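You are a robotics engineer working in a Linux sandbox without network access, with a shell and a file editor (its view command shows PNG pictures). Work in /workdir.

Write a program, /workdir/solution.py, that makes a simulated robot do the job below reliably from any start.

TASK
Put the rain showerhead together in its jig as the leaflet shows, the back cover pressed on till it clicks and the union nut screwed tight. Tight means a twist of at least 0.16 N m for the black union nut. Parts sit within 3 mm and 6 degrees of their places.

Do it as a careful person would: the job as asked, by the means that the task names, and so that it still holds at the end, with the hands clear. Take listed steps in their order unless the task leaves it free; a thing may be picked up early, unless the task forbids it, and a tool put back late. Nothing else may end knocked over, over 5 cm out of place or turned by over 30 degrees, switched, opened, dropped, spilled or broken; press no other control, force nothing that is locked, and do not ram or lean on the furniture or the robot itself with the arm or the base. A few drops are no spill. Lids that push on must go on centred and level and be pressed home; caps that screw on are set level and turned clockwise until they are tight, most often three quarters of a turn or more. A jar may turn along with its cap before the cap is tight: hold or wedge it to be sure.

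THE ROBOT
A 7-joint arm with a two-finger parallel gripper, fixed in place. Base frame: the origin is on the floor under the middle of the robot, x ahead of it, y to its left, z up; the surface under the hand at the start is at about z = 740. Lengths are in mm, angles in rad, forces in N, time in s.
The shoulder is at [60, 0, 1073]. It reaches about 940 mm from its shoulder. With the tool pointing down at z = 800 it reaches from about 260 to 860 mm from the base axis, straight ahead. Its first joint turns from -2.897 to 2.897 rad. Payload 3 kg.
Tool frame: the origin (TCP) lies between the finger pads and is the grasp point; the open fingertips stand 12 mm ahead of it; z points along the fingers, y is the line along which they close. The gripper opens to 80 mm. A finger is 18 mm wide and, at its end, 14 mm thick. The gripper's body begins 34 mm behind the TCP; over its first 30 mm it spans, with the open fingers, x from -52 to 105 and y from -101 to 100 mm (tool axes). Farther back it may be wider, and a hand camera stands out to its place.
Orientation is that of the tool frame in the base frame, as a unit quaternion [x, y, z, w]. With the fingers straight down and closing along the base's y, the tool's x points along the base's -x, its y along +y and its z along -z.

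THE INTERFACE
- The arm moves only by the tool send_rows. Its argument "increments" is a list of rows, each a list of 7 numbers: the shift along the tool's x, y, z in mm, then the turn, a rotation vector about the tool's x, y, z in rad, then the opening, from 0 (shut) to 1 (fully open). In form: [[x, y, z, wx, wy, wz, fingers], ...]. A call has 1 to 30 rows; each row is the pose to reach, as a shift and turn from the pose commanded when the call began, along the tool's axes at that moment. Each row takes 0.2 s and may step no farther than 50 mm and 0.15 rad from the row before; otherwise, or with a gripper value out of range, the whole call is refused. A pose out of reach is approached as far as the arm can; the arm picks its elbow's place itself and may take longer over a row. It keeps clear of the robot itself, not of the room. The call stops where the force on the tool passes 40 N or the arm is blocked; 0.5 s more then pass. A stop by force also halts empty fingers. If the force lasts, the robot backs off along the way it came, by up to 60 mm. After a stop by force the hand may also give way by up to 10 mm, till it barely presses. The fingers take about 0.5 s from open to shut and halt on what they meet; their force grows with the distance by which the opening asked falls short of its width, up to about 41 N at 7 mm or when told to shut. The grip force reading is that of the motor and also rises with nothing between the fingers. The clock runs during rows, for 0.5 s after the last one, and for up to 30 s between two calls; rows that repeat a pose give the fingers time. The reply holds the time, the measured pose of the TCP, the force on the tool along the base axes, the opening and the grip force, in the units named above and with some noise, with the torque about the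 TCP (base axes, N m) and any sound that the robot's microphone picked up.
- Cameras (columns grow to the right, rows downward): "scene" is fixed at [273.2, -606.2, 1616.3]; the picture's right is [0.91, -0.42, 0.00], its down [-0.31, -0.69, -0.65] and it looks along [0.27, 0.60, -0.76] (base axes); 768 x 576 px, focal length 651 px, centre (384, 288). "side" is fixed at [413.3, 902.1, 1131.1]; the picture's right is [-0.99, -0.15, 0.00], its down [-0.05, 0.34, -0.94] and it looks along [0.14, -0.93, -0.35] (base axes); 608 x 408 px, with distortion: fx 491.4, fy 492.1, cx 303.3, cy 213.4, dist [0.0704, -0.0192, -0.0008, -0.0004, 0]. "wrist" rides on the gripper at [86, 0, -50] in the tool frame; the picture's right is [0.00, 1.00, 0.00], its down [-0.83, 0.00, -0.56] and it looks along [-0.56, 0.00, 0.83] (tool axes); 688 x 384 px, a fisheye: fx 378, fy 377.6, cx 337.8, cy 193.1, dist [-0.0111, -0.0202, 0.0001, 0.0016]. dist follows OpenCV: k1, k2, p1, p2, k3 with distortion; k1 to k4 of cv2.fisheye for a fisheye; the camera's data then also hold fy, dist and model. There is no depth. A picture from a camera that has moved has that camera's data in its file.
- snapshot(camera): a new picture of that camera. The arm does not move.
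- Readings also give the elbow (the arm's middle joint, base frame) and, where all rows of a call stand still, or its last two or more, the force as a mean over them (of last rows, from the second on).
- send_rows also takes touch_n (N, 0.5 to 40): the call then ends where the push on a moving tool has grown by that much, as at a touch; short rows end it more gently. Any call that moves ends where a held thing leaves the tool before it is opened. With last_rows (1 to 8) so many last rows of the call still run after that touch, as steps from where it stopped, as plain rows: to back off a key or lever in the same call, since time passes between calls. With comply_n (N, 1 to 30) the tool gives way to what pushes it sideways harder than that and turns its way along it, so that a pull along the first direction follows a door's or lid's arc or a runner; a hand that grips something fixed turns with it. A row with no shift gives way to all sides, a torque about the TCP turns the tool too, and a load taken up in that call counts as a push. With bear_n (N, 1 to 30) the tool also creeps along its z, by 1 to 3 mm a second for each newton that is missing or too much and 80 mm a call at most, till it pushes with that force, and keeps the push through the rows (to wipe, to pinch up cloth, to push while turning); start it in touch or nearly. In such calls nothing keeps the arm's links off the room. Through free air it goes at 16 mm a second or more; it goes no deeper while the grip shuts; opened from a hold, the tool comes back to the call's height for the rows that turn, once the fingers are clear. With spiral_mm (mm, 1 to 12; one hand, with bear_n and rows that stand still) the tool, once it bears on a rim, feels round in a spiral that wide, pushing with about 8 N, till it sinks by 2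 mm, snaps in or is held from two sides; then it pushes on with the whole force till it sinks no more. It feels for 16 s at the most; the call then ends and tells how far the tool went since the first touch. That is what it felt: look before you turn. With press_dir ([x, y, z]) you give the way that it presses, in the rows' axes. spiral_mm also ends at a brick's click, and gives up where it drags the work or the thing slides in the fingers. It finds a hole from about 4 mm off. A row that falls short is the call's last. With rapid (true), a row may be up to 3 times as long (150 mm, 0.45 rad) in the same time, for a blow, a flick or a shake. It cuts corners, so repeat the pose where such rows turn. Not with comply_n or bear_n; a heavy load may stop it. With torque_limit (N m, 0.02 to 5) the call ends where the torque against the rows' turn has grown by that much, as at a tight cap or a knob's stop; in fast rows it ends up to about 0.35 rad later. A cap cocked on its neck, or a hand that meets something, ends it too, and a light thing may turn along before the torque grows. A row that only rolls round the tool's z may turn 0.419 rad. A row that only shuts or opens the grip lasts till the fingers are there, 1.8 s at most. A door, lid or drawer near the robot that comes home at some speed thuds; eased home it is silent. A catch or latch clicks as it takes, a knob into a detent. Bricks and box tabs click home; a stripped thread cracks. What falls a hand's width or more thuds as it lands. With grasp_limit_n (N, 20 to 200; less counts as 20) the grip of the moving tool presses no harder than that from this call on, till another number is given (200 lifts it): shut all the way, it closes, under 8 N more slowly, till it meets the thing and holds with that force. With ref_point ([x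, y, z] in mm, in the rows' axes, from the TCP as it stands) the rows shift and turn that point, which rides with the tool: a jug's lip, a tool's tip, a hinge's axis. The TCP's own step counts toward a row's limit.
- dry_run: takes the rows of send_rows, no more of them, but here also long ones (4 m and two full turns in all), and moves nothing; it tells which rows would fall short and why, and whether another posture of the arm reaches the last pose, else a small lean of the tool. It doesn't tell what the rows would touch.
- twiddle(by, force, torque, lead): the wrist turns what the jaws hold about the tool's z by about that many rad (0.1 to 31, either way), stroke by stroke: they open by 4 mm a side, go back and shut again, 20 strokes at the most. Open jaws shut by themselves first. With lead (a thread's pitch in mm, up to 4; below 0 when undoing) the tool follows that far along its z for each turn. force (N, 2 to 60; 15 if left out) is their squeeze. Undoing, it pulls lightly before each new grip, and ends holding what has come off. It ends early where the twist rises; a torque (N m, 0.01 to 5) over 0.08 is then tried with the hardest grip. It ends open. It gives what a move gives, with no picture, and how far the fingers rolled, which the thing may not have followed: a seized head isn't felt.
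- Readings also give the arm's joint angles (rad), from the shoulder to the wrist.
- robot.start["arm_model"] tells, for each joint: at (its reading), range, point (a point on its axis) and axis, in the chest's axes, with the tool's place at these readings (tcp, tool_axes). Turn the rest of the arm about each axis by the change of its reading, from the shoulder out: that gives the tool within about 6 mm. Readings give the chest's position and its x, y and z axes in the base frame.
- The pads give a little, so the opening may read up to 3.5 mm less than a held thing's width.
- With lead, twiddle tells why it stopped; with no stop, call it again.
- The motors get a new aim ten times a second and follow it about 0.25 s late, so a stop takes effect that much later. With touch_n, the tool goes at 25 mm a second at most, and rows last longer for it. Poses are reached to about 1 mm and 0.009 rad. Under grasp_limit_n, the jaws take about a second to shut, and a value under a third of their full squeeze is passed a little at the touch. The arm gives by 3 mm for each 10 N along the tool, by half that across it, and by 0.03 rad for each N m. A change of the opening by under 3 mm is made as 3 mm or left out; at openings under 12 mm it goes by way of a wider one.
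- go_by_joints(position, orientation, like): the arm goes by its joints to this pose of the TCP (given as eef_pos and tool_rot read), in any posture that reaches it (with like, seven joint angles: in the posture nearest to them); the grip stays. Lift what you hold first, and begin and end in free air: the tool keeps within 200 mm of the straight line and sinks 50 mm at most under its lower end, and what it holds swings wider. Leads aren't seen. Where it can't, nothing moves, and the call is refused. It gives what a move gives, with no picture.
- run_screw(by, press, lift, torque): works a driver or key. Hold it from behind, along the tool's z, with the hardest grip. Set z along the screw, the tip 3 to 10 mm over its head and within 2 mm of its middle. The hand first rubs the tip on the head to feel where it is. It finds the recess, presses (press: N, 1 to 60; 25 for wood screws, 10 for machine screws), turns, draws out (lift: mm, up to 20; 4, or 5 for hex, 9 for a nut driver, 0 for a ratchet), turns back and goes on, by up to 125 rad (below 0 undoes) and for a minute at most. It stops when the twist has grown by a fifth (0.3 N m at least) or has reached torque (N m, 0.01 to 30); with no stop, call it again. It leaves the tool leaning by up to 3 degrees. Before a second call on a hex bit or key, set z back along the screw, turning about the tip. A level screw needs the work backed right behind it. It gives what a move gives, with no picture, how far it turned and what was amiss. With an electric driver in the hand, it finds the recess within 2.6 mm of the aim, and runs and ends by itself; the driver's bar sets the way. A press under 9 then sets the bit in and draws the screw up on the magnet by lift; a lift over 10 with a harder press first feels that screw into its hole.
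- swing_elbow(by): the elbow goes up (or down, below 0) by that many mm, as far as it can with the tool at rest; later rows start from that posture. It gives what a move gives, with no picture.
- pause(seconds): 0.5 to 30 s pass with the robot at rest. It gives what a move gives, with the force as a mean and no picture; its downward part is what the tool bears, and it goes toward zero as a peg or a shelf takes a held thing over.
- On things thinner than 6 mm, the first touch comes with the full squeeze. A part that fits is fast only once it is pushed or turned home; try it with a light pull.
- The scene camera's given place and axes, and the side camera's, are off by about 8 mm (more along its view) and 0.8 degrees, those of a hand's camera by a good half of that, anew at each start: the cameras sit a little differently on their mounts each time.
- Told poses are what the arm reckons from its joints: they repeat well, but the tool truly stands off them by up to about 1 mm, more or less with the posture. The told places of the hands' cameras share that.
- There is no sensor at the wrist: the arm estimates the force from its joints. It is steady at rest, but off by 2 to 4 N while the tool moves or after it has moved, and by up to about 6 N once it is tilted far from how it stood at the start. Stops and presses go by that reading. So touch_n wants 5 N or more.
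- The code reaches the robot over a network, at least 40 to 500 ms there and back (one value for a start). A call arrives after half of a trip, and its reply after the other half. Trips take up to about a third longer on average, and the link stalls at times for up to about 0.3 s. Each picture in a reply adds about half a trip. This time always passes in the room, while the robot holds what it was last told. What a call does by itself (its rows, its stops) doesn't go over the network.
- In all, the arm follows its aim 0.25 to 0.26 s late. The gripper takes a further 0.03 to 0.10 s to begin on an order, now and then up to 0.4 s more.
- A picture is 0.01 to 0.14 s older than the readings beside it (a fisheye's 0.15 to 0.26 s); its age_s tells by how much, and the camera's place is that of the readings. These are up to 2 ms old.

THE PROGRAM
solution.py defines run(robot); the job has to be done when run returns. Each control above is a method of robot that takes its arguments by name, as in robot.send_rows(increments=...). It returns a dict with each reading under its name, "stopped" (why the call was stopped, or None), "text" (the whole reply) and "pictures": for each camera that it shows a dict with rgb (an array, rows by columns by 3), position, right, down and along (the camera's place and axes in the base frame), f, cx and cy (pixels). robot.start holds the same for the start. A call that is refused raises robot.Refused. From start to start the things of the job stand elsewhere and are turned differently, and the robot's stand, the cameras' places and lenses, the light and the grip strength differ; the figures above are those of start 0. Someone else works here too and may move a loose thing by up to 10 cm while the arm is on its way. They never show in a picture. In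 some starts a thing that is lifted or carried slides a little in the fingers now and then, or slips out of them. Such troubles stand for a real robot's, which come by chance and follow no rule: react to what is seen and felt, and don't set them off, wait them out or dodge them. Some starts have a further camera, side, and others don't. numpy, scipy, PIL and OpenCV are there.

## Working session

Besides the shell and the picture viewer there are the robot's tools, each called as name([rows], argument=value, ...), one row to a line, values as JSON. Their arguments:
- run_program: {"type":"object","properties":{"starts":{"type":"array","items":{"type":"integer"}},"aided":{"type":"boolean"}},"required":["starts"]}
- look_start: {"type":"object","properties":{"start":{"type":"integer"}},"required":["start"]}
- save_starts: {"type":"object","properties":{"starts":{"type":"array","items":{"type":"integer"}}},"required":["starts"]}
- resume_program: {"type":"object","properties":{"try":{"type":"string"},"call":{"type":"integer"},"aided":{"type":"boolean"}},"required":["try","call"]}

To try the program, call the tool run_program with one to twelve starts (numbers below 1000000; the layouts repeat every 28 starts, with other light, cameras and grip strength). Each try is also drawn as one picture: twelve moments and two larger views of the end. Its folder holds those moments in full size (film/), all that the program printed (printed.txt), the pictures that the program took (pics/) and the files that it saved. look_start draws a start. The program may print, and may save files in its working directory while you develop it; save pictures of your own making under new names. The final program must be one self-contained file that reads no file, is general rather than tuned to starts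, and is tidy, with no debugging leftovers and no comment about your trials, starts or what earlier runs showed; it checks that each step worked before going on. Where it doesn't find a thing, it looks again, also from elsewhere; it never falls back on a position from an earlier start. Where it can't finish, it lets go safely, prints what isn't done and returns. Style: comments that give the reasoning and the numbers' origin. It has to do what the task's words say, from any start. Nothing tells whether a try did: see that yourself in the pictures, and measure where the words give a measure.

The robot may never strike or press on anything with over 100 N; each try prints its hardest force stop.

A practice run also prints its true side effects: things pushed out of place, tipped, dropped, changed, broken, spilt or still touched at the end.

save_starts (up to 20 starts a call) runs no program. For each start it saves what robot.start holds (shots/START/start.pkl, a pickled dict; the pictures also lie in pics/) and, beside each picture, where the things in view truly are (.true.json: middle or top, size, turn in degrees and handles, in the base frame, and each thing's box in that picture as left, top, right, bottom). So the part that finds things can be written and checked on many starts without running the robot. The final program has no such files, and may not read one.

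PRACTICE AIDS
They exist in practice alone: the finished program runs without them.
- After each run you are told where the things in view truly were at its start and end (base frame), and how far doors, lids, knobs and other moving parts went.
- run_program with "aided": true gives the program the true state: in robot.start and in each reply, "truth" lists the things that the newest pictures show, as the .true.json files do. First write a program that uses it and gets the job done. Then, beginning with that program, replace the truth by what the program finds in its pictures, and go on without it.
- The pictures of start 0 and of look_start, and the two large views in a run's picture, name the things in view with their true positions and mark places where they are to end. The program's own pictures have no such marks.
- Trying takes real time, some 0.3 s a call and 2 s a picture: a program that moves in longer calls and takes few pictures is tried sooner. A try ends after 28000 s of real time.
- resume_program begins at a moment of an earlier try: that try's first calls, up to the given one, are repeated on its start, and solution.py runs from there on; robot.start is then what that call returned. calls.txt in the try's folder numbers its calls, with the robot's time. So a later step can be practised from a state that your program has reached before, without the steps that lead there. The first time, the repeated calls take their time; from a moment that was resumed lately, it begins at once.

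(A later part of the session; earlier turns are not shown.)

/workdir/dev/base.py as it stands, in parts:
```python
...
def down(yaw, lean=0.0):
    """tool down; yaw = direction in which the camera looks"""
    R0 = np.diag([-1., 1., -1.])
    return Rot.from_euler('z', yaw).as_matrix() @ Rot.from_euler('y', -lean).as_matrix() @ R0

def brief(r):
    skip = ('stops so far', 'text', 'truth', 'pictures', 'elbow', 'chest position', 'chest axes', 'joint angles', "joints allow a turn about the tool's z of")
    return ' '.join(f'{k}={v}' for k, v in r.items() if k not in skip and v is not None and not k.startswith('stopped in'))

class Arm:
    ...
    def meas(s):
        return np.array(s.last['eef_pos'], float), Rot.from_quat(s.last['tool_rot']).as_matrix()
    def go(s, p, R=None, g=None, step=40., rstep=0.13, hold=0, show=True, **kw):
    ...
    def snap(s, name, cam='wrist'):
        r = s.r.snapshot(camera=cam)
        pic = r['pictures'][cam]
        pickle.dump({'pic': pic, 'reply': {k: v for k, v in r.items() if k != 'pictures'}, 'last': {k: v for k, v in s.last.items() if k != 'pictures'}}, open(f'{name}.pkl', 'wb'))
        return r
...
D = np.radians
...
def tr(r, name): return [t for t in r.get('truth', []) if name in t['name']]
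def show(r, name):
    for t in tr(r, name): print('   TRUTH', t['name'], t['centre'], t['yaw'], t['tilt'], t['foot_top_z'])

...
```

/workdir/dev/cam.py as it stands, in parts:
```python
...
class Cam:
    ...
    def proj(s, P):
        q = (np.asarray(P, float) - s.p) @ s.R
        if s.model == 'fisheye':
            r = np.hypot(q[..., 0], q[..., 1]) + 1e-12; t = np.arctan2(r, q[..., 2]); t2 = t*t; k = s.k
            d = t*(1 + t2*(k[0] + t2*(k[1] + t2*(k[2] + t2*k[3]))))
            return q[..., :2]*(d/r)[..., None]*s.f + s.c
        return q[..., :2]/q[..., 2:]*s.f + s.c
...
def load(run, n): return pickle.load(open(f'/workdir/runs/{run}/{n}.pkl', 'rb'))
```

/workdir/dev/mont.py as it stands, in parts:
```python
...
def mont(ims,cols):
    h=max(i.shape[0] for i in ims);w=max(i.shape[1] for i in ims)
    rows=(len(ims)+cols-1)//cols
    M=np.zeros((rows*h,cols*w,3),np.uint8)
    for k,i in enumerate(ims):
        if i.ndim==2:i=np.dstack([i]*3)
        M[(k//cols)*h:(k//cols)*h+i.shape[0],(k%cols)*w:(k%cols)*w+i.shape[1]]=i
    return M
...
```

View /workdir/dev/b.png

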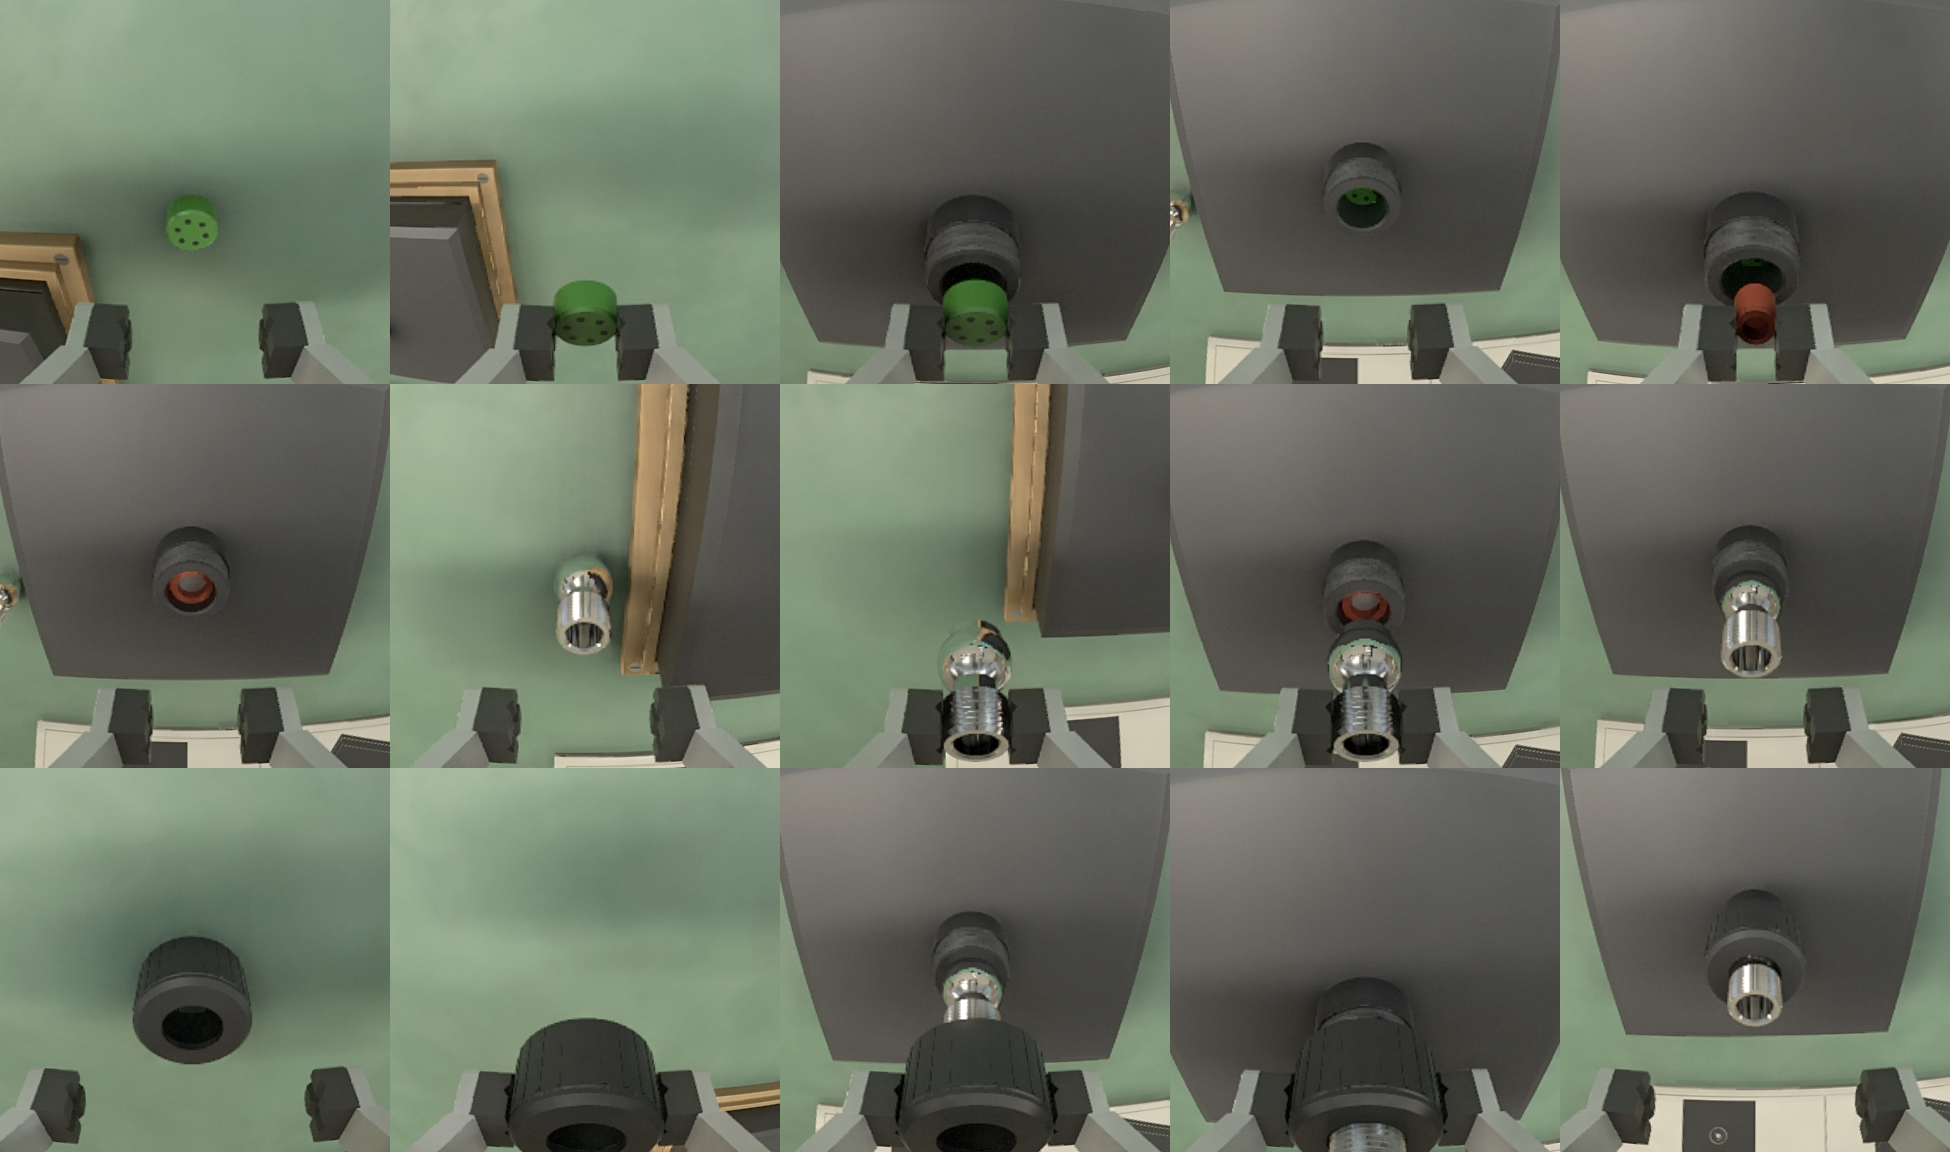

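```bash
cd /workdir; tail -5 runs/008_start8/calls.txt
cat dev/base.py > solution.py; cat >> solution.py <<'E'
def run(robot):
    a = Arm(robot); S = robot.start
    N = np.array([642.3, -94.2])
    a.go([*N, 825.5], down(D(150)), g=.8, hold=1)
    a.go(a.p, g=0, hold=2, grasp_limit_n=200)
    for i in range(14):
        rows = [[0,0,2*(k+1)*.1/6.28,0,0,(k+1)*.1,0] for k in range(3)]
        rows += [rows[-1]]*2
        a.last = robot.send_rows(increments=rows, torque_limit=0.25); print('R', brief(a.last))
        if a.last['stopped']: break
    r = a.snap('t'); show(r, 'nut'); show(r, 'face')
    for i in range(2):
        print('P', brief(robot.pause(seconds=.5)))
    for i in range(3):
        rows = [[0,0,0,0,0,(k+1)*.01,0] for k in range(3)]
        rows += [rows[-1]]*2
        a.last = robot.send_rows(increments=rows, torque_limit=0.25); print('R', brief(a.last))
    r = a.snap('t'); show(r, 'nut'); show(r, 'face')
E
```

```text
238 341.2 s snapshot
239 359.8 s twiddle
240 359.8 s snapshot
241 360.8 s send_rows
242 360.9 s snapshot
```

resume_program(try="008_start8", call=240, aided=true)

```text
start 8: the program ran to its end; ended at 397 s after 23 calls; force stops 0; side effects: rain nut is still touched; picture: runs/009_start8/film.png
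truly, at the start (base frame, mm): grey nozzle strip middle [449.0, 217.0, 747.0], turned -151.0 degrees; blue nozzle strip middle [443.0, -77.0, 747.0], turned 118.0 degrees; blue nozzle strip middle [602.0, 135.0, 747.0], turned -85.0 degrees; grey nozzle strip middle [711.0, 163.0, 747.0], turned 140.0 degrees; white water spreader middle [652.0, 317.0, 745.0], turned 116.0 degrees; green flow limiter middle [527.0, 61.0, 746.0], turned 75.0 degrees; red strainer washer middle [484.0, -204.0, 745.0], turned -58.0 degrees; chrome ball joint middle [689.0, -220.0, 762.0], turned -83.0 degrees; shower back cover middle [648.0, -420.0, 766.0], turned 130.0 degrees; black union nut middle [369.0, -273.0, 754.0], turned -176.0 degrees; shower face plate middle [643.0, -94.0, 764.0], turned -90.0 degrees
truly, at the end (base frame, mm): chrome ball joint middle [643.0, -94.0, 830.0], turned -81.0 degrees; shower back cover middle [642.0, -94.0, 788.0], turned 90.0 degrees; black union nut middle [642.0, -94.0, 818.0], turned -62.0 degrees; shower face plate middle [642.0, -94.0, 764.0], turned -90.0 degrees; showerhead leaflet middle [945.0, -32.0, 873.0], turned -91.0 degrees
p_width=41.6 grip_force=37.4
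R time=381.9 eef_pos=[642.4, -94.8, 824.8] tool_rot=[0.043, 0.999, -0.003, 0.001] ft_force=[-2.0, 0.3, 3.0] mean force=[-1.63, 0.36, 3.04] moment=[-0.58, -0.26, 0.02] grip_width=41.6 grip_force=36.4
R time=383.8 eef_pos=[642.4, -94.9, 824.8] tool_rot=[0.19, 0.982, -0.003, -0.001] ft_force=[0.7, 0.6, 2.2] mean force=[0.58, 0.54, 2.05] moment=[-0.4, -0.05, 0.14] grip_width=41.6 grip_force=36.7
R time=385.8 eef_pos=[642.3, -94.7, 824.7] tool_rot=[0.335, 0.942, -0.004, -0.002] ft_force=[-1.6, 0.1, 1.8] mean force=[-1.5, -0.06, 1.89] moment=[-0.34, -0.36, 0.27] grip_width=41.6 grip_force=37.5
R time=387.4 eef_pos=[642.2, -94.7, 824.6] tool_rot=[0.472, 0.882, -0.004, -0.001] ft_force=[0.0, 0.0, 3.1] mean force=[-0.31, 0.06, 2.93] moment=[-0.22, 0.13, 0.17] grip_width=41.6 grip_force=37.0
R time=388.9 eef_pos=[642.1, -94.8, 824.6] tool_rot=[0.599, 0.801, -0.003, -0.001] ft_force=[-0.2, -1.4, 3.4] mean force=[-0.35, -1.36, 3.28] moment=[-0.08, 0.15, 0.25] grip_width=41.6 grip_force=37.6
R time=390.5 eef_pos=[642.2, -94.9, 824.4] tool_rot=[0.711, 0.703, -0.003, -0.002] ft_force=[-1.1, 0.7, 2.8] mean force=[-0.98, 0.65, 2.79] moment=[-0.09, 0.0, 0.14] grip_width=41.6 grip_force=36.6
   TRUTH black union nut [642.0, -94.0, 818.0] -57.0 0 [804.0, 832.0]
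   TRUTH shower face plate [642.0, -94.0, 764.0] -90.0 0 [750.0, 779.0]
P time=391.6 eef_pos=[642.2, -94.8, 824.4] tool_rot=[0.711, 0.703, -0.003, -0.002] ft_force=[-1.0, 0.7, 2.9] mean force=[-1.08, 0.64, 2.8] moment=[-0.09, -0.01, 0.12] grip_width=41.6 grip_force=36.5
P time=392.7 eef_pos=[642.2, -94.8, 824.4] tool_rot=[0.711, 0.703, -0.003, -0.002] ft_force=[-1.1, 0.6, 2.8] mean force=[-1.09, 0.63, 2.8] moment=[-0.1, -0.01, 0.14] grip_width=41.6 grip_force=37.0
R time=394.2 eef_pos=[642.2, -94.8, 824.4] tool_rot=[0.722, 0.692, -0.003, -0.002] ft_force=[-0.4, 0.3, 3.1] mean force=[-0.42, 0.29, 3.04] moment=[-0.17, 0.12, 0.18] grip_width=41.6 grip_force=37.3
R time=395.8 eef_pos=[642.2, -94.8, 824.4] tool_rot=[0.731, 0.682, -0.003, -0.002] ft_force=[-0.6, -0.5, 3.4] mean force=[-0.58, -0.42, 3.4] moment=[-0.01, 0.08, 0.18] grip_width=41.6 grip_force=37.0
R time=397.4 eef_pos=[642.1, -94.8, 824.4] tool_rot=[0.743, 0.669, -0.003, -0.002] ft_force=[-0.9, 0.4, 3.3] mean force=[-0.87, 0.34, 3.24] moment=[-0.03, 0.03, 0.18] grip_width=41.6 grip_force=36.6
   TRUTH black union nut [642.0, -94.0, 818.0] -62.0 0 [804.0, 832.0]
   TRUTH shower face plate [642.0, -94.0, 764.0] -90.0 0 [750.0, 779.0]
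```

```bash
cd /workdir; grep -o "moment=[^]]*]" runs/009_start8/printed.txt | tr '\n' ' '; tail -3 runs/009_start8/calls.txt
cat dev/base.py > solution.py; cat >> solution.py <<'E'
def run(robot):
    a = Arm(robot); S = robot.start
    N = np.array([642.3, -94.2])
    a.go(a.p, g=.7, hold=1)
    a.go([*N, 824.5], down(D(30))); a.go([*N, 824.5], down(D(150)), hold=1)
    a.go(a.p, g=0, hold=2, grasp_limit_n=200)
    for i in range(22):
        rows = [[0,0,2*(k+1)*.05/6.28,0,0,(k+1)*.05,0] for k in range(3)]
        rows += [rows[-1]]*2
        a.last = r = robot.send_rows(increments=rows, torque_limit=0.3); t = tr(a.snap('t'), 'nut')[0]
        print('R', r['eef_pos'], round(np.degrees(np.arctan2(*(-a.meas()[1][1::-1,0]))),1), r['mean force'], r['moment'][2], r['stopped'], r.get('heard'), t['yaw'], t['foot_top_z'])
        if a.last['stopped']: break
    r = a.snap('t'); show(r, 'nut'); show(r, 'face')
    for i in range(2):
        print('P', brief(robot.pause(seconds=.5)))
E
```

```text
moment=[-0.11, -0.15, 0.04] moment=[0.17, -0.26, 0.04] moment=[0.07, -0.28, 0.12] moment=[-0.09, -0.58, 0.2] moment=[-0.16, -0.44, 0.0] moment=[0.05, -0.57, 0.05] moment=[0.04, -0.65, 0.15] moment=[-0.16, -0.61, 0.14] moment=[-0.38, -0.23, 0.15] moment=[-0.43, -0.09, -0.05] moment=[-0.58, -0.26, 0.02] moment=[-0.4, -0.05, 0.14] moment=[-0.34, -0.36, 0.27] moment=[-0.22, 0.13, 0.17] moment=[-0.08, 0.15, 0.25] moment=[-0.09, 0.0, 0.14] moment=[-0.09, -0.01, 0.12] moment=[-0.1, -0.01, 0.14] moment=[-0.17, 0.12, 0.18] moment=[-0.01, 0.08, 0.18] moment=[-0.03, 0.03, 0.18] 261 395.8 s send_rows
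262 397.4 s send_rows
263 397.4 s snapshot
```

resume_program(try="009_start8", call=262, aided=true)

```text
start 8: the program crashed; ended at 432 s after 32 calls; force stops 0; side effects: rain nut is still touched; picture: runs/010_start8/film.png
truly, at the start (base frame, mm): grey nozzle strip middle [449.0, 217.0, 747.0], turned -151.0 degrees; blue nozzle strip middle [443.0, -77.0, 747.0], turned 118.0 degrees; blue nozzle strip middle [602.0, 135.0, 747.0], turned -85.0 degrees; grey nozzle strip middle [711.0, 163.0, 747.0], turned 140.0 degrees; white water spreader middle [652.0, 317.0, 745.0], turned 116.0 degrees; green flow limiter middle [527.0, 61.0, 746.0], turned 75.0 degrees; red strainer washer middle [484.0, -204.0, 745.0], turned -58.0 degrees; chrome ball joint middle [689.0, -220.0, 762.0], turned -83.0 degrees; shower back cover middle [648.0, -420.0, 766.0], turned 130.0 degrees; black union nut middle [369.0, -273.0, 754.0], turned -176.0 degrees; shower face plate middle [643.0, -94.0, 764.0], turned -90.0 degrees
truly, at the end (base frame, mm): chrome ball joint middle [643.0, -94.0, 830.0], turned -81.0 degrees; shower back cover middle [643.0, -94.0, 788.0], turned 90.0 degrees; black union nut middle [643.0, -94.0, 817.0], turned -175.0 degrees; shower face plate middle [643.0, -94.0, 764.0], turned -90.0 degrees; showerhead leaflet middle [945.0, -32.0, 873.0], turned -91.0 degrees
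5 eef_pos=[642.0, -94.7, 823.5] tool_rot=[0.743, 0.669, 0.0, 0.001] ft_force=[-1.3, 1.3, -1.3] mean force=[-1.15, 0.95, -0.16] moment=[-0.14, -0.21, 0.16] grip_width=55.7 grip_force=0.1
GO [642.3 -94.2 824.5] -> time=402.6 eef_pos=[642.3, -94.1, 824.3] tool_rot=[-0.261, 0.965, 0.0, 0.002] ft_force=[-1.9, 1.4, -0.8] moment=[-0.22, -0.27, 0.18] grip_width=55.7 grip_force=0.0
GO [642.3 -94.2 824.5] -> time=406.8 eef_pos=[642.2, -93.8, 824.2] tool_rot=[0.966, -0.257, 0.003, 0.0] ft_force=[-1.1, 1.3, -1.6] moment=[-0.28, -0.2, 0.06] grip_width=55.7 grip_force=0.1
GO [642.3 -94.2 824.5] -> time=408.1 eef_pos=[642.2, -94.3, 824.4] tool_rot=[0.966, -0.258, 0.003, 0.0] ft_force=[-0.6, 1.1, -0.8] mean force=[-0.76, 0.86, -0.84] moment=[-0.2, -0.12, 0.01] grip_width=41.6 grip_force=37.0
R [642.2, -94.2, 824.4] 141.8 [-0.27, -0.45, 0.3] 0.14 None None -71.0 [804.0, 832.0]
R [642.3, -94.2, 824.4] 133.2 [-2.0, 0.55, 2.5] 0.25 None None -80.0 [804.0, 832.0]
R [642.3, -94.2, 824.3] 124.5 [-0.87, 0.18, -0.12] 0.21 None None -89.0 [804.0, 832.0]
R [642.0, -94.4, 824.3] 116.1 [-2.44, 0.2, 0.42] 0.13 None None -97.0 [804.0, 832.0]
R [641.9, -94.4, 824.3] 107.1 [-1.96, -0.86, 0.39] 0.13 None None -106.0 [804.0, 832.0]
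R [641.9, -94.3, 824.2] 98.8 [-2.27, -0.22, 0.32] 0.11 None None -114.0 [804.0, 832.0]
R [641.9, -94.3, 824.2] 90.0 [-0.44, 1.65, -0.61] 0.15 None None -123.0 [804.0, 832.0]
R [641.9, -94.3, 824.2] 81.5 [0.27, 1.32, 0.18] 0.09 None None -131.0 [804.0, 832.0]
R [642.0, -94.3, 824.2] 73.0 [-0.65, -0.21, 0.46] 0.02 None None -140.0 [804.0, 832.0]
R [642.0, -94.3, 824.1] 64.4 [-0.31, 1.39, 0.16] 0.0 None None -149.0 [803.0, 832.0]
R [642.1, -94.3, 824.1] 55.8 [0.68, -0.68, 0.6] 0.16 None None -157.0 [803.0, 832.0]
R [642.2, -94.2, 824.1] 47.5 [-0.21, 1.0, -0.76] 0.36 None None -165.0 [803.0, 831.0]
R [642.4, -94.4, 824.0] 38.9 [-1.99, 0.21, 0.08] 0.44 None None -174.0 [803.0, 831.0]
Traceback (most recent call last):
  File "solution.py", line 80, in run
    print('R', r['eef_pos'], round(np.degrees(np.arctan2(*(-a.meas()[1][1::-1,0]))),1), r['mean force'], r['moment'][2], r['stopped'], r.get('heard'), t['yaw'], t['foot_top_z'])
                                                                                        ~^^^^^^^^^^^^^^
KeyError: 'mean force'
```

```bash
cd /workdir; tail -8 runs/010_start8/calls.txt
cat dev/base.py > solution.py; cat >> solution.py <<'E'
def run(robot):
    a = Arm(robot); S = robot.start
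    def turn(d):
        rows = [[0,0,0,0,0,d,0]]*2
        a.last = r = robot.send_rows(increments=rows); t = tr(a.snap('t'), 'nut')[0]
        print('R', round(np.degrees(np.arctan2(*(-a.meas()[1][1::-1,0]))),1), r['moment'][2], r['stopped'], r.get('heard'), t['yaw'], t['foot_top_z'][0])
        return r
    for i in range(32):
        r = turn(.04)
        if r['stopped'] or r.get('heard'): break
    for i in range(4): turn(-.015)
E
```

```text
287 427.1 s send_rows
288 427.1 s snapshot
289 429.1 s send_rows
290 429.2 s snapshot
291 430.8 s send_rows
292 430.9 s snapshot
293 431.9 s send_rows
294 432.0 s snapshot
```

resume_program(try="010_start8", call=286, aided=true)

```text
start 8: the program ran to its end; ended at 463 s after 72 calls; force stops 0; side effects: rain nut is still touched; picture: runs/011_start8/film.png
truly, at the start (base frame, mm): grey nozzle strip middle [449.0, 217.0, 747.0], turned -151.0 degrees; blue nozzle strip middle [443.0, -77.0, 747.0], turned 118.0 degrees; blue nozzle strip middle [602.0, 135.0, 747.0], turned -85.0 degrees; grey nozzle strip middle [711.0, 163.0, 747.0], turned 140.0 degrees; white water spreader middle [652.0, 317.0, 745.0], turned 116.0 degrees; green flow limiter middle [527.0, 61.0, 746.0], turned 75.0 degrees; red strainer washer middle [484.0, -204.0, 745.0], turned -58.0 degrees; chrome ball joint middle [689.0, -220.0, 762.0], turned -83.0 degrees; shower back cover middle [648.0, -420.0, 766.0], turned 130.0 degrees; black union nut middle [369.0, -273.0, 754.0], turned -176.0 degrees; shower face plate middle [643.0, -94.0, 764.0], turned -90.0 degrees
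truly, at the end (base frame, mm): chrome ball joint middle [643.0, -94.0, 830.0], turned -81.0 degrees; shower back cover middle [643.0, -94.0, 788.0], turned 90.0 degrees; black union nut middle [643.0, -94.0, 817.0], turned -174.0 degrees; shower face plate middle [643.0, -94.0, 764.0], turned -90.0 degrees; showerhead leaflet middle [945.0, -32.0, 873.0], turned -91.0 degrees
R 62.3 0.12 None None -151.0 803.0
R 59.8 0.15 None None -153.0 803.0
R 57.8 0.17 None None -155.0 803.0
R 55.4 0.22 None None -158.0 803.0
R 53.2 0.26 None None -160.0 803.0
R 50.9 0.32 None None -162.0 803.0
R 48.5 0.36 None None -164.0 803.0
R 46.4 0.34 None None -167.0 803.0
R 44.2 0.4 None None -169.0 803.0
R 41.7 0.41 None None -171.0 803.0
R 39.4 0.39 None None -174.0 803.0
R 37.3 0.45 None None -176.0 803.0
R 35.9 0.89 None None -177.0 803.0
R 33.2 0.8 None None -177.0 803.0
R 31.0 0.67 None None -177.0 803.0
R 28.7 0.53 None None -177.0 803.0
R 26.2 0.53 None None -177.0 803.0
R 23.7 0.39 None None -177.0 803.0
R 21.1 0.3 None None -177.0 803.0
R 19.1 0.43 None None -177.0 803.0
R 17.9 0.98 None None -177.0 803.0
R 15.6 0.98 None None -177.0 803.0
R 13.4 0.98 None None -177.0 803.0
R 10.6 0.82 None None -177.0 803.0
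R 8.3 0.72 None None -177.0 803.0
R 6.0 0.69 None None -177.0 803.0
R 3.7 0.7 None None -177.0 803.0
R 1.1 0.63 None None -177.0 803.0
R -1.3 0.52 None None -177.0 803.0
R -3.8 0.46 None None -177.0 803.0
R -6.2 0.36 None None -177.0 803.0
R -8.6 0.29 None None -177.0 803.0
R -8.3 0.0 None None -176.0 803.0
R -7.8 -0.24 None None -176.0 803.0
R -7.0 -0.3 None None -175.0 803.0
R -5.8 -0.33 None None -174.0 803.0
```

```bash
cd /workdir; python3 - <<'E'
import sys,glob; sys.path.insert(0,'dev')
from cam import *
np.set_printoptions(precision=4,suppress=True,linewidth=150)
for run in ('004_start24','006_start8'):
    A=[]
    for f in sorted(glob.glob(f'runs/{run}/*.pkl')):
        d=pickle.load(open(f,'rb'))
        if d['pic'].get('model')!='fisheye': continue
        c=Cam(d['pic']); R=Rot.from_quat(d['last']['tool_rot']).as_matrix(); p=np.array(d['last']['eef_pos'])
        A.append(np.r_[R.T@(c.p-p), Rot.from_matrix(R.T@c.R).as_rotvec(), d['pic']['age_s']])
    A=np.array(A); print(len(A),np.median(A,0),A.std(0)); print(Rot.from_rotvec(np.median(A,0)[3:6]).as_matrix())
for k in range(0,28,4):
    s=pickle.load(open(f'shots/{k}/start.pkl','rb')); c=Cam(s['pictures']['wrist']); R=Rot.from_quat(s['tool_rot']).as_matrix(); w=s['pictures']['wrist']
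    print(R.T@(c.p-s['eef_pos']), Rot.from_matrix(R.T@c.R).as_rotvec(), w['f'],w['cx'],w['cy'],w['dist'])
E
python3 - <<'E'
import sys; sys.path.insert(0,'/workdir/dev')
from sect import *
d=load(run,'hand_side'); 
import pickle
ims=[]
for k,cam in [(0,'side'),(1,'side'),(12,'side'),(26,'side')]:
    s=pickle.load(open(f'/workdir/shots/{k}/start.pkl','rb')); c=Cam(s['pictures'][cam]); p=np.array(s['eef_pos'])
    X,Z=np.meshgrid(np.arange(-130,130,.5),np.arange(-260,40,.5))
    uv=c.proj(p+np.stack([-X,0*X,-Z],-1)).astype(np.float32)
    im=cv2.remap(c.rgb,uv[...,0],uv[...,1],cv2.INTER_CUBIC)[:,:,::-1].copy()
    for v in range(-260,140,20):
        cv2.line(im,(int((v+130)*2),0),(int((v+130)*2),600),(0,200,0) if v else (0,0,255),1) if v%40==0 else 0; cv2.putText(im,str(v),(0,int((v+260)*2)),0,.4,(0,255,255),1);cv2.line(im,(0,int((v+260)*2)),(520,int((v+260)*2)),(0,200,0) if v else (0,0,255),1) if v%40==0 else 0
    ims.append(im); print(c.p-p)
cv2.imwrite('/workdir/dev/b.png',mont(ims,4))
E
```

```text
41 [ 86.1761  -0.4864 -50.1935  -0.4666  -0.4676   1.5189   0.187 ] [0.4568 0.3981 0.2224 0.001  0.001  0.0009 0.0084]
[[ 0.0007 -0.8273 -0.5617]
 [ 1.      0.0011 -0.0003]
 [ 0.0009 -0.5617  0.8273]]
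53 [ 86.0692  -0.6873 -50.1169  -0.4683  -0.4677   1.5192   0.234 ] [0.6518 0.3657 0.1666 0.0008 0.0011 0.0009 0.0092]
[[ 0.0005 -0.8267 -0.5626]
 [ 1.      0.0003  0.0005]
 [-0.0002 -0.5626  0.8267]]
[ 86.9  -0.3 -50.2] [-0.4684 -0.4677  1.5184] 378.0 337.8 193.1 [-0.0111 -0.0202  0.0001  0.0016]
[ 87.      0.074 -50.3  ] [-0.4684 -0.4677  1.52  ] 378.0 337.8 193.1 [-0.0111 -0.0202  0.0001  0.0016]
[ 85.6     -0.7    -49.9289] [-0.4686 -0.4677  1.5196] 378.0 337.8 193.1 [-0.0111 -0.0202  0.0001  0.0016]
[ 85.3  -0.1 -50.1] [-0.4687 -0.4673  1.5202] 378.0 337.8 193.1 [-0.0111 -0.0202  0.0001  0.0016]
[ 85.5   0.7 -50. ] [-0.4698 -0.4691  1.5204] 378.0 337.8 193.1 [-0.0111 -0.0202  0.0001  0.0016]
[ 87.2   0.2 -49.8] [-0.4671 -0.4665  1.5191] 378.0 337.8 193.1 [-0.0111 -0.0202  0.0001  0.0016]
[ 85.701   -0.4286 -50.3   ] [-0.4662 -0.4669  1.5197] 378.0 337.8 193.1 [-0.0111 -0.0202  0.0001  0.0016]
[ 34.8 598.2 105. ]
[-542.3 -567.7  182.5]
[-397.6 -946.8  149. ]
[-340.  -897.4  139. ]
```

View /workdir/dev/b.png

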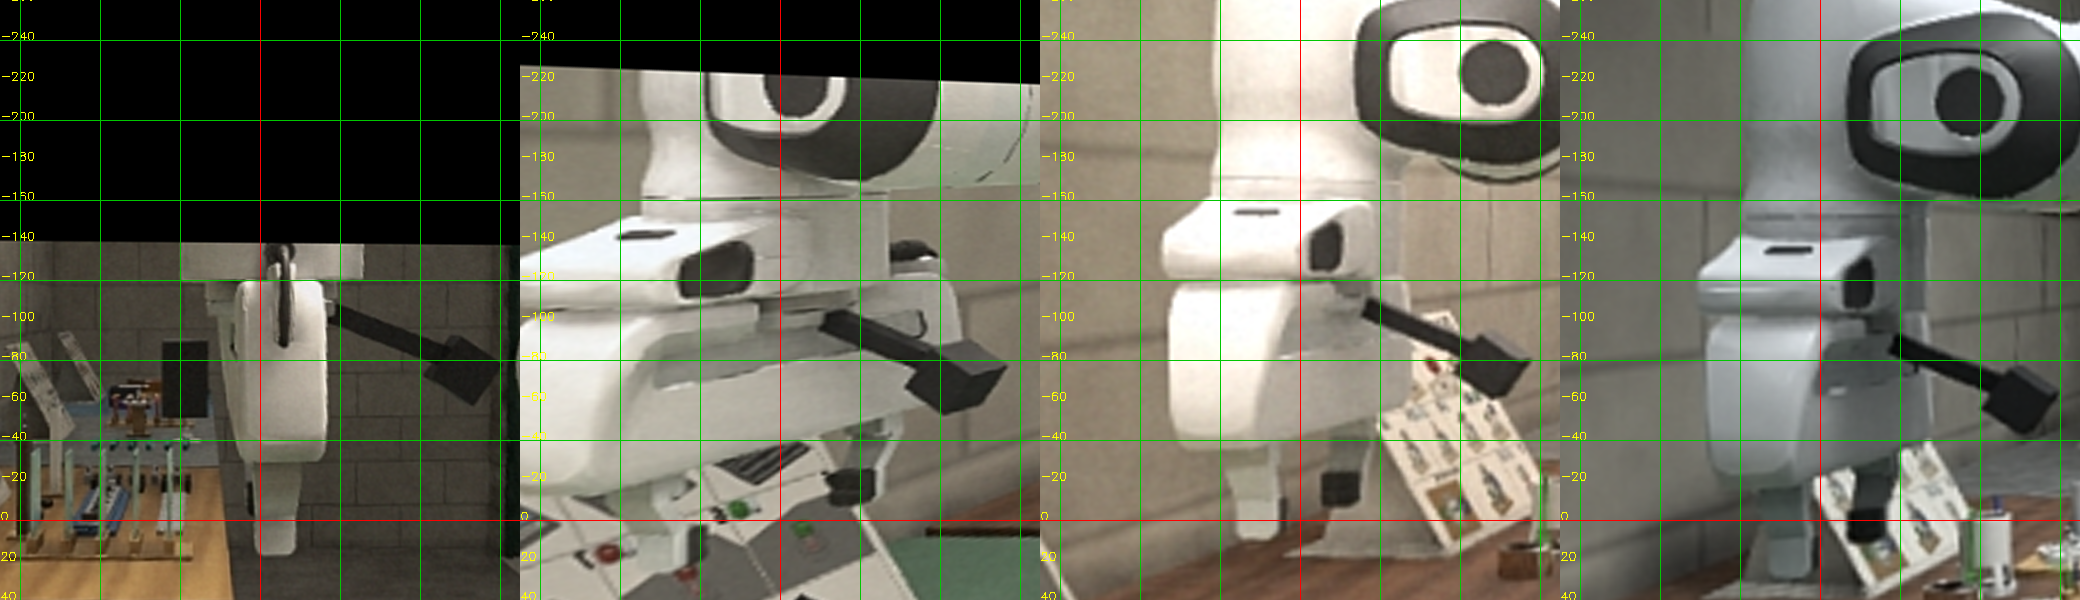

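```bash
cd /workdir; python3 - <<'E'
import sys,glob; sys.path.insert(0,'dev')
from cam import *
np.set_printoptions(precision=2,suppress=True,linewidth=150)
c,s=np.cos(np.arctan2(.5625,.8268)),np.sin(np.arctan2(.5625,.8268))
RC=np.array([[0,-c,-s],[1,0,0],[0,-s,c]])
for run,pat in (('004_start24','cal*'),('004_start24','[bgwrn]*0.pkl'),('006_start8','cal*'),('006_start8','*_near*')):
    for f in sorted(glob.glob(f'runs/{run}/{pat}'))[:12]:
        d=pickle.load(open(f,'rb'))
        cam=Cam(d['pic']); R=Rot.from_quat(d['last']['tool_rot']).as_matrix(); p=np.array(d['last']['eef_pos']); Rt=cam.R@RC.T
        e=cam.p-Rt@[86,0,-50]-p
        print(f[-14:],p,'base',e,'rot mrad',Rot.from_matrix(Rt@R.T).as_rotvec()*1000)
E
```

```text
t24/cal_00.pkl [605.7 -94.4 887.3] base [-0.2  -0.84  0.13] rot mrad [-0.79  1.98  0.34]
t24/cal_01.pkl [674.5 -94.1 928.4] base [ 0.06 -0.95  0.22] rot mrad [-0.92  0.88  0.57]
t24/cal_02.pkl [572.7 -94.4 873.6] base [-0.28 -0.62 -0.08] rot mrad [-0.51  2.34  0.38]
t24/cal_03.pkl [619.5 -65.8 887.5] base [-0.3  -0.62  0.16] rot mrad [-1.73 -0.38  1.92]
t24/cal_04.pkl [650.  -57.4 887.6] base [ 0.11 -0.57  0.34] rot mrad [1.13 0.45 2.07]
t24/cal_05.pkl [ 655.9 -109.1  911.2] base [-0.3  -0.8   0.02] rot mrad [0.17 1.93 0.7 ]
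t24/cal_06.pkl [639.5 -94.1 837.8] base [-0.58 -0.64 -0.04] rot mrad [-0.69  1.59  2.49]
t24/cal_07.pkl [ 616.6 -120.3  887.9] base [-0.1  -0.75  0.09] rot mrad [-0.81  0.07 -0.39]
t24/cal_08.pkl [ 642.6 -131.3  887.6] base [-0.07 -1.11 -0.02] rot mrad [-0.22  0.32  0.16]
t24/cal_09.pkl [643.3 -75.2 911.3] base [-0.19 -1.25  0.18] rot mrad [-1.57  1.87  0.7 ]
t24/cal_10.pkl [ 673.3 -124.5  896.4] base [ 0.19 -1.01  0.06] rot mrad [-0.33  0.61 -0.09]
t24/cal_11.pkl [696.6 -94.7 912.3] base [ 0.19 -0.8   0.24] rot mrad [0.58 0.2  0.9 ]
rt24/ball0.pkl [ 765.4 -150.1  845.5] base [-0.33 -0.74  0.5 ] rot mrad [-1.52  0.52 -0.08]
rt24/blue0.pkl [588.1 130.8 821.3] base [-0.19 -0.66  0.16] rot mrad [-0.92  1.06  0.75]
t24/green0.pkl [603.8  37.3 792. ] base [-0.42 -0.71  0.2 ] rot mrad [-1.84  0.38  1.01]
rt24/grey0.pkl [728.  157.6 821.6] base [-0.46 -1.16 -0.17] rot mrad [-0.09  0.99  1.5 ]
art24/nut0.pkl [ 494.4 -501.7  815.5] base [-0.07 -0.65  0.08] rot mrad [-1.2   1.43  1.33]
art24/red0.pkl [ 667.3 -500.1  790.9] base [-0.06 -0.45  0.01] rot mrad [-1.15  0.42  1.49]
t24/white0.pkl [417.8 201.7 820.1] base [-0.31 -0.71  0.02] rot mrad [-1.01  1.75  1.37]
rt8/cal_00.pkl [605.5 -93.6 887. ] base [ 0.42 -0.36  0.46] rot mrad [ 0.32 -0.42  0.26]
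rt8/cal_01.pkl [674.5 -94.3 928.3] base [ 0.79 -0.56  0.09] rot mrad [ 0.63 -0.1   0.05]
rt8/cal_02.pkl [643.3 -57.1 887.8] base [ 0.43 -0.31  0.34] rot mrad [ 0.39 -1.5  -0.85]
rt8/cal_03.pkl [ 643.  -131.1  888. ] base [ 0.81 -1.05  0.21] rot mrad [ 0.41 -1.23 -0.51]
rt8/cal_04.pkl [ 691.2 -102.1  904. ] base [ 0.89 -0.8   0.25] rot mrad [ 0.53 -1.17  0.24]Traceback (most recent call last):
  File "<stdin>", line 8, in <module>
_pickle.UnpicklingError: could not find MARK
```

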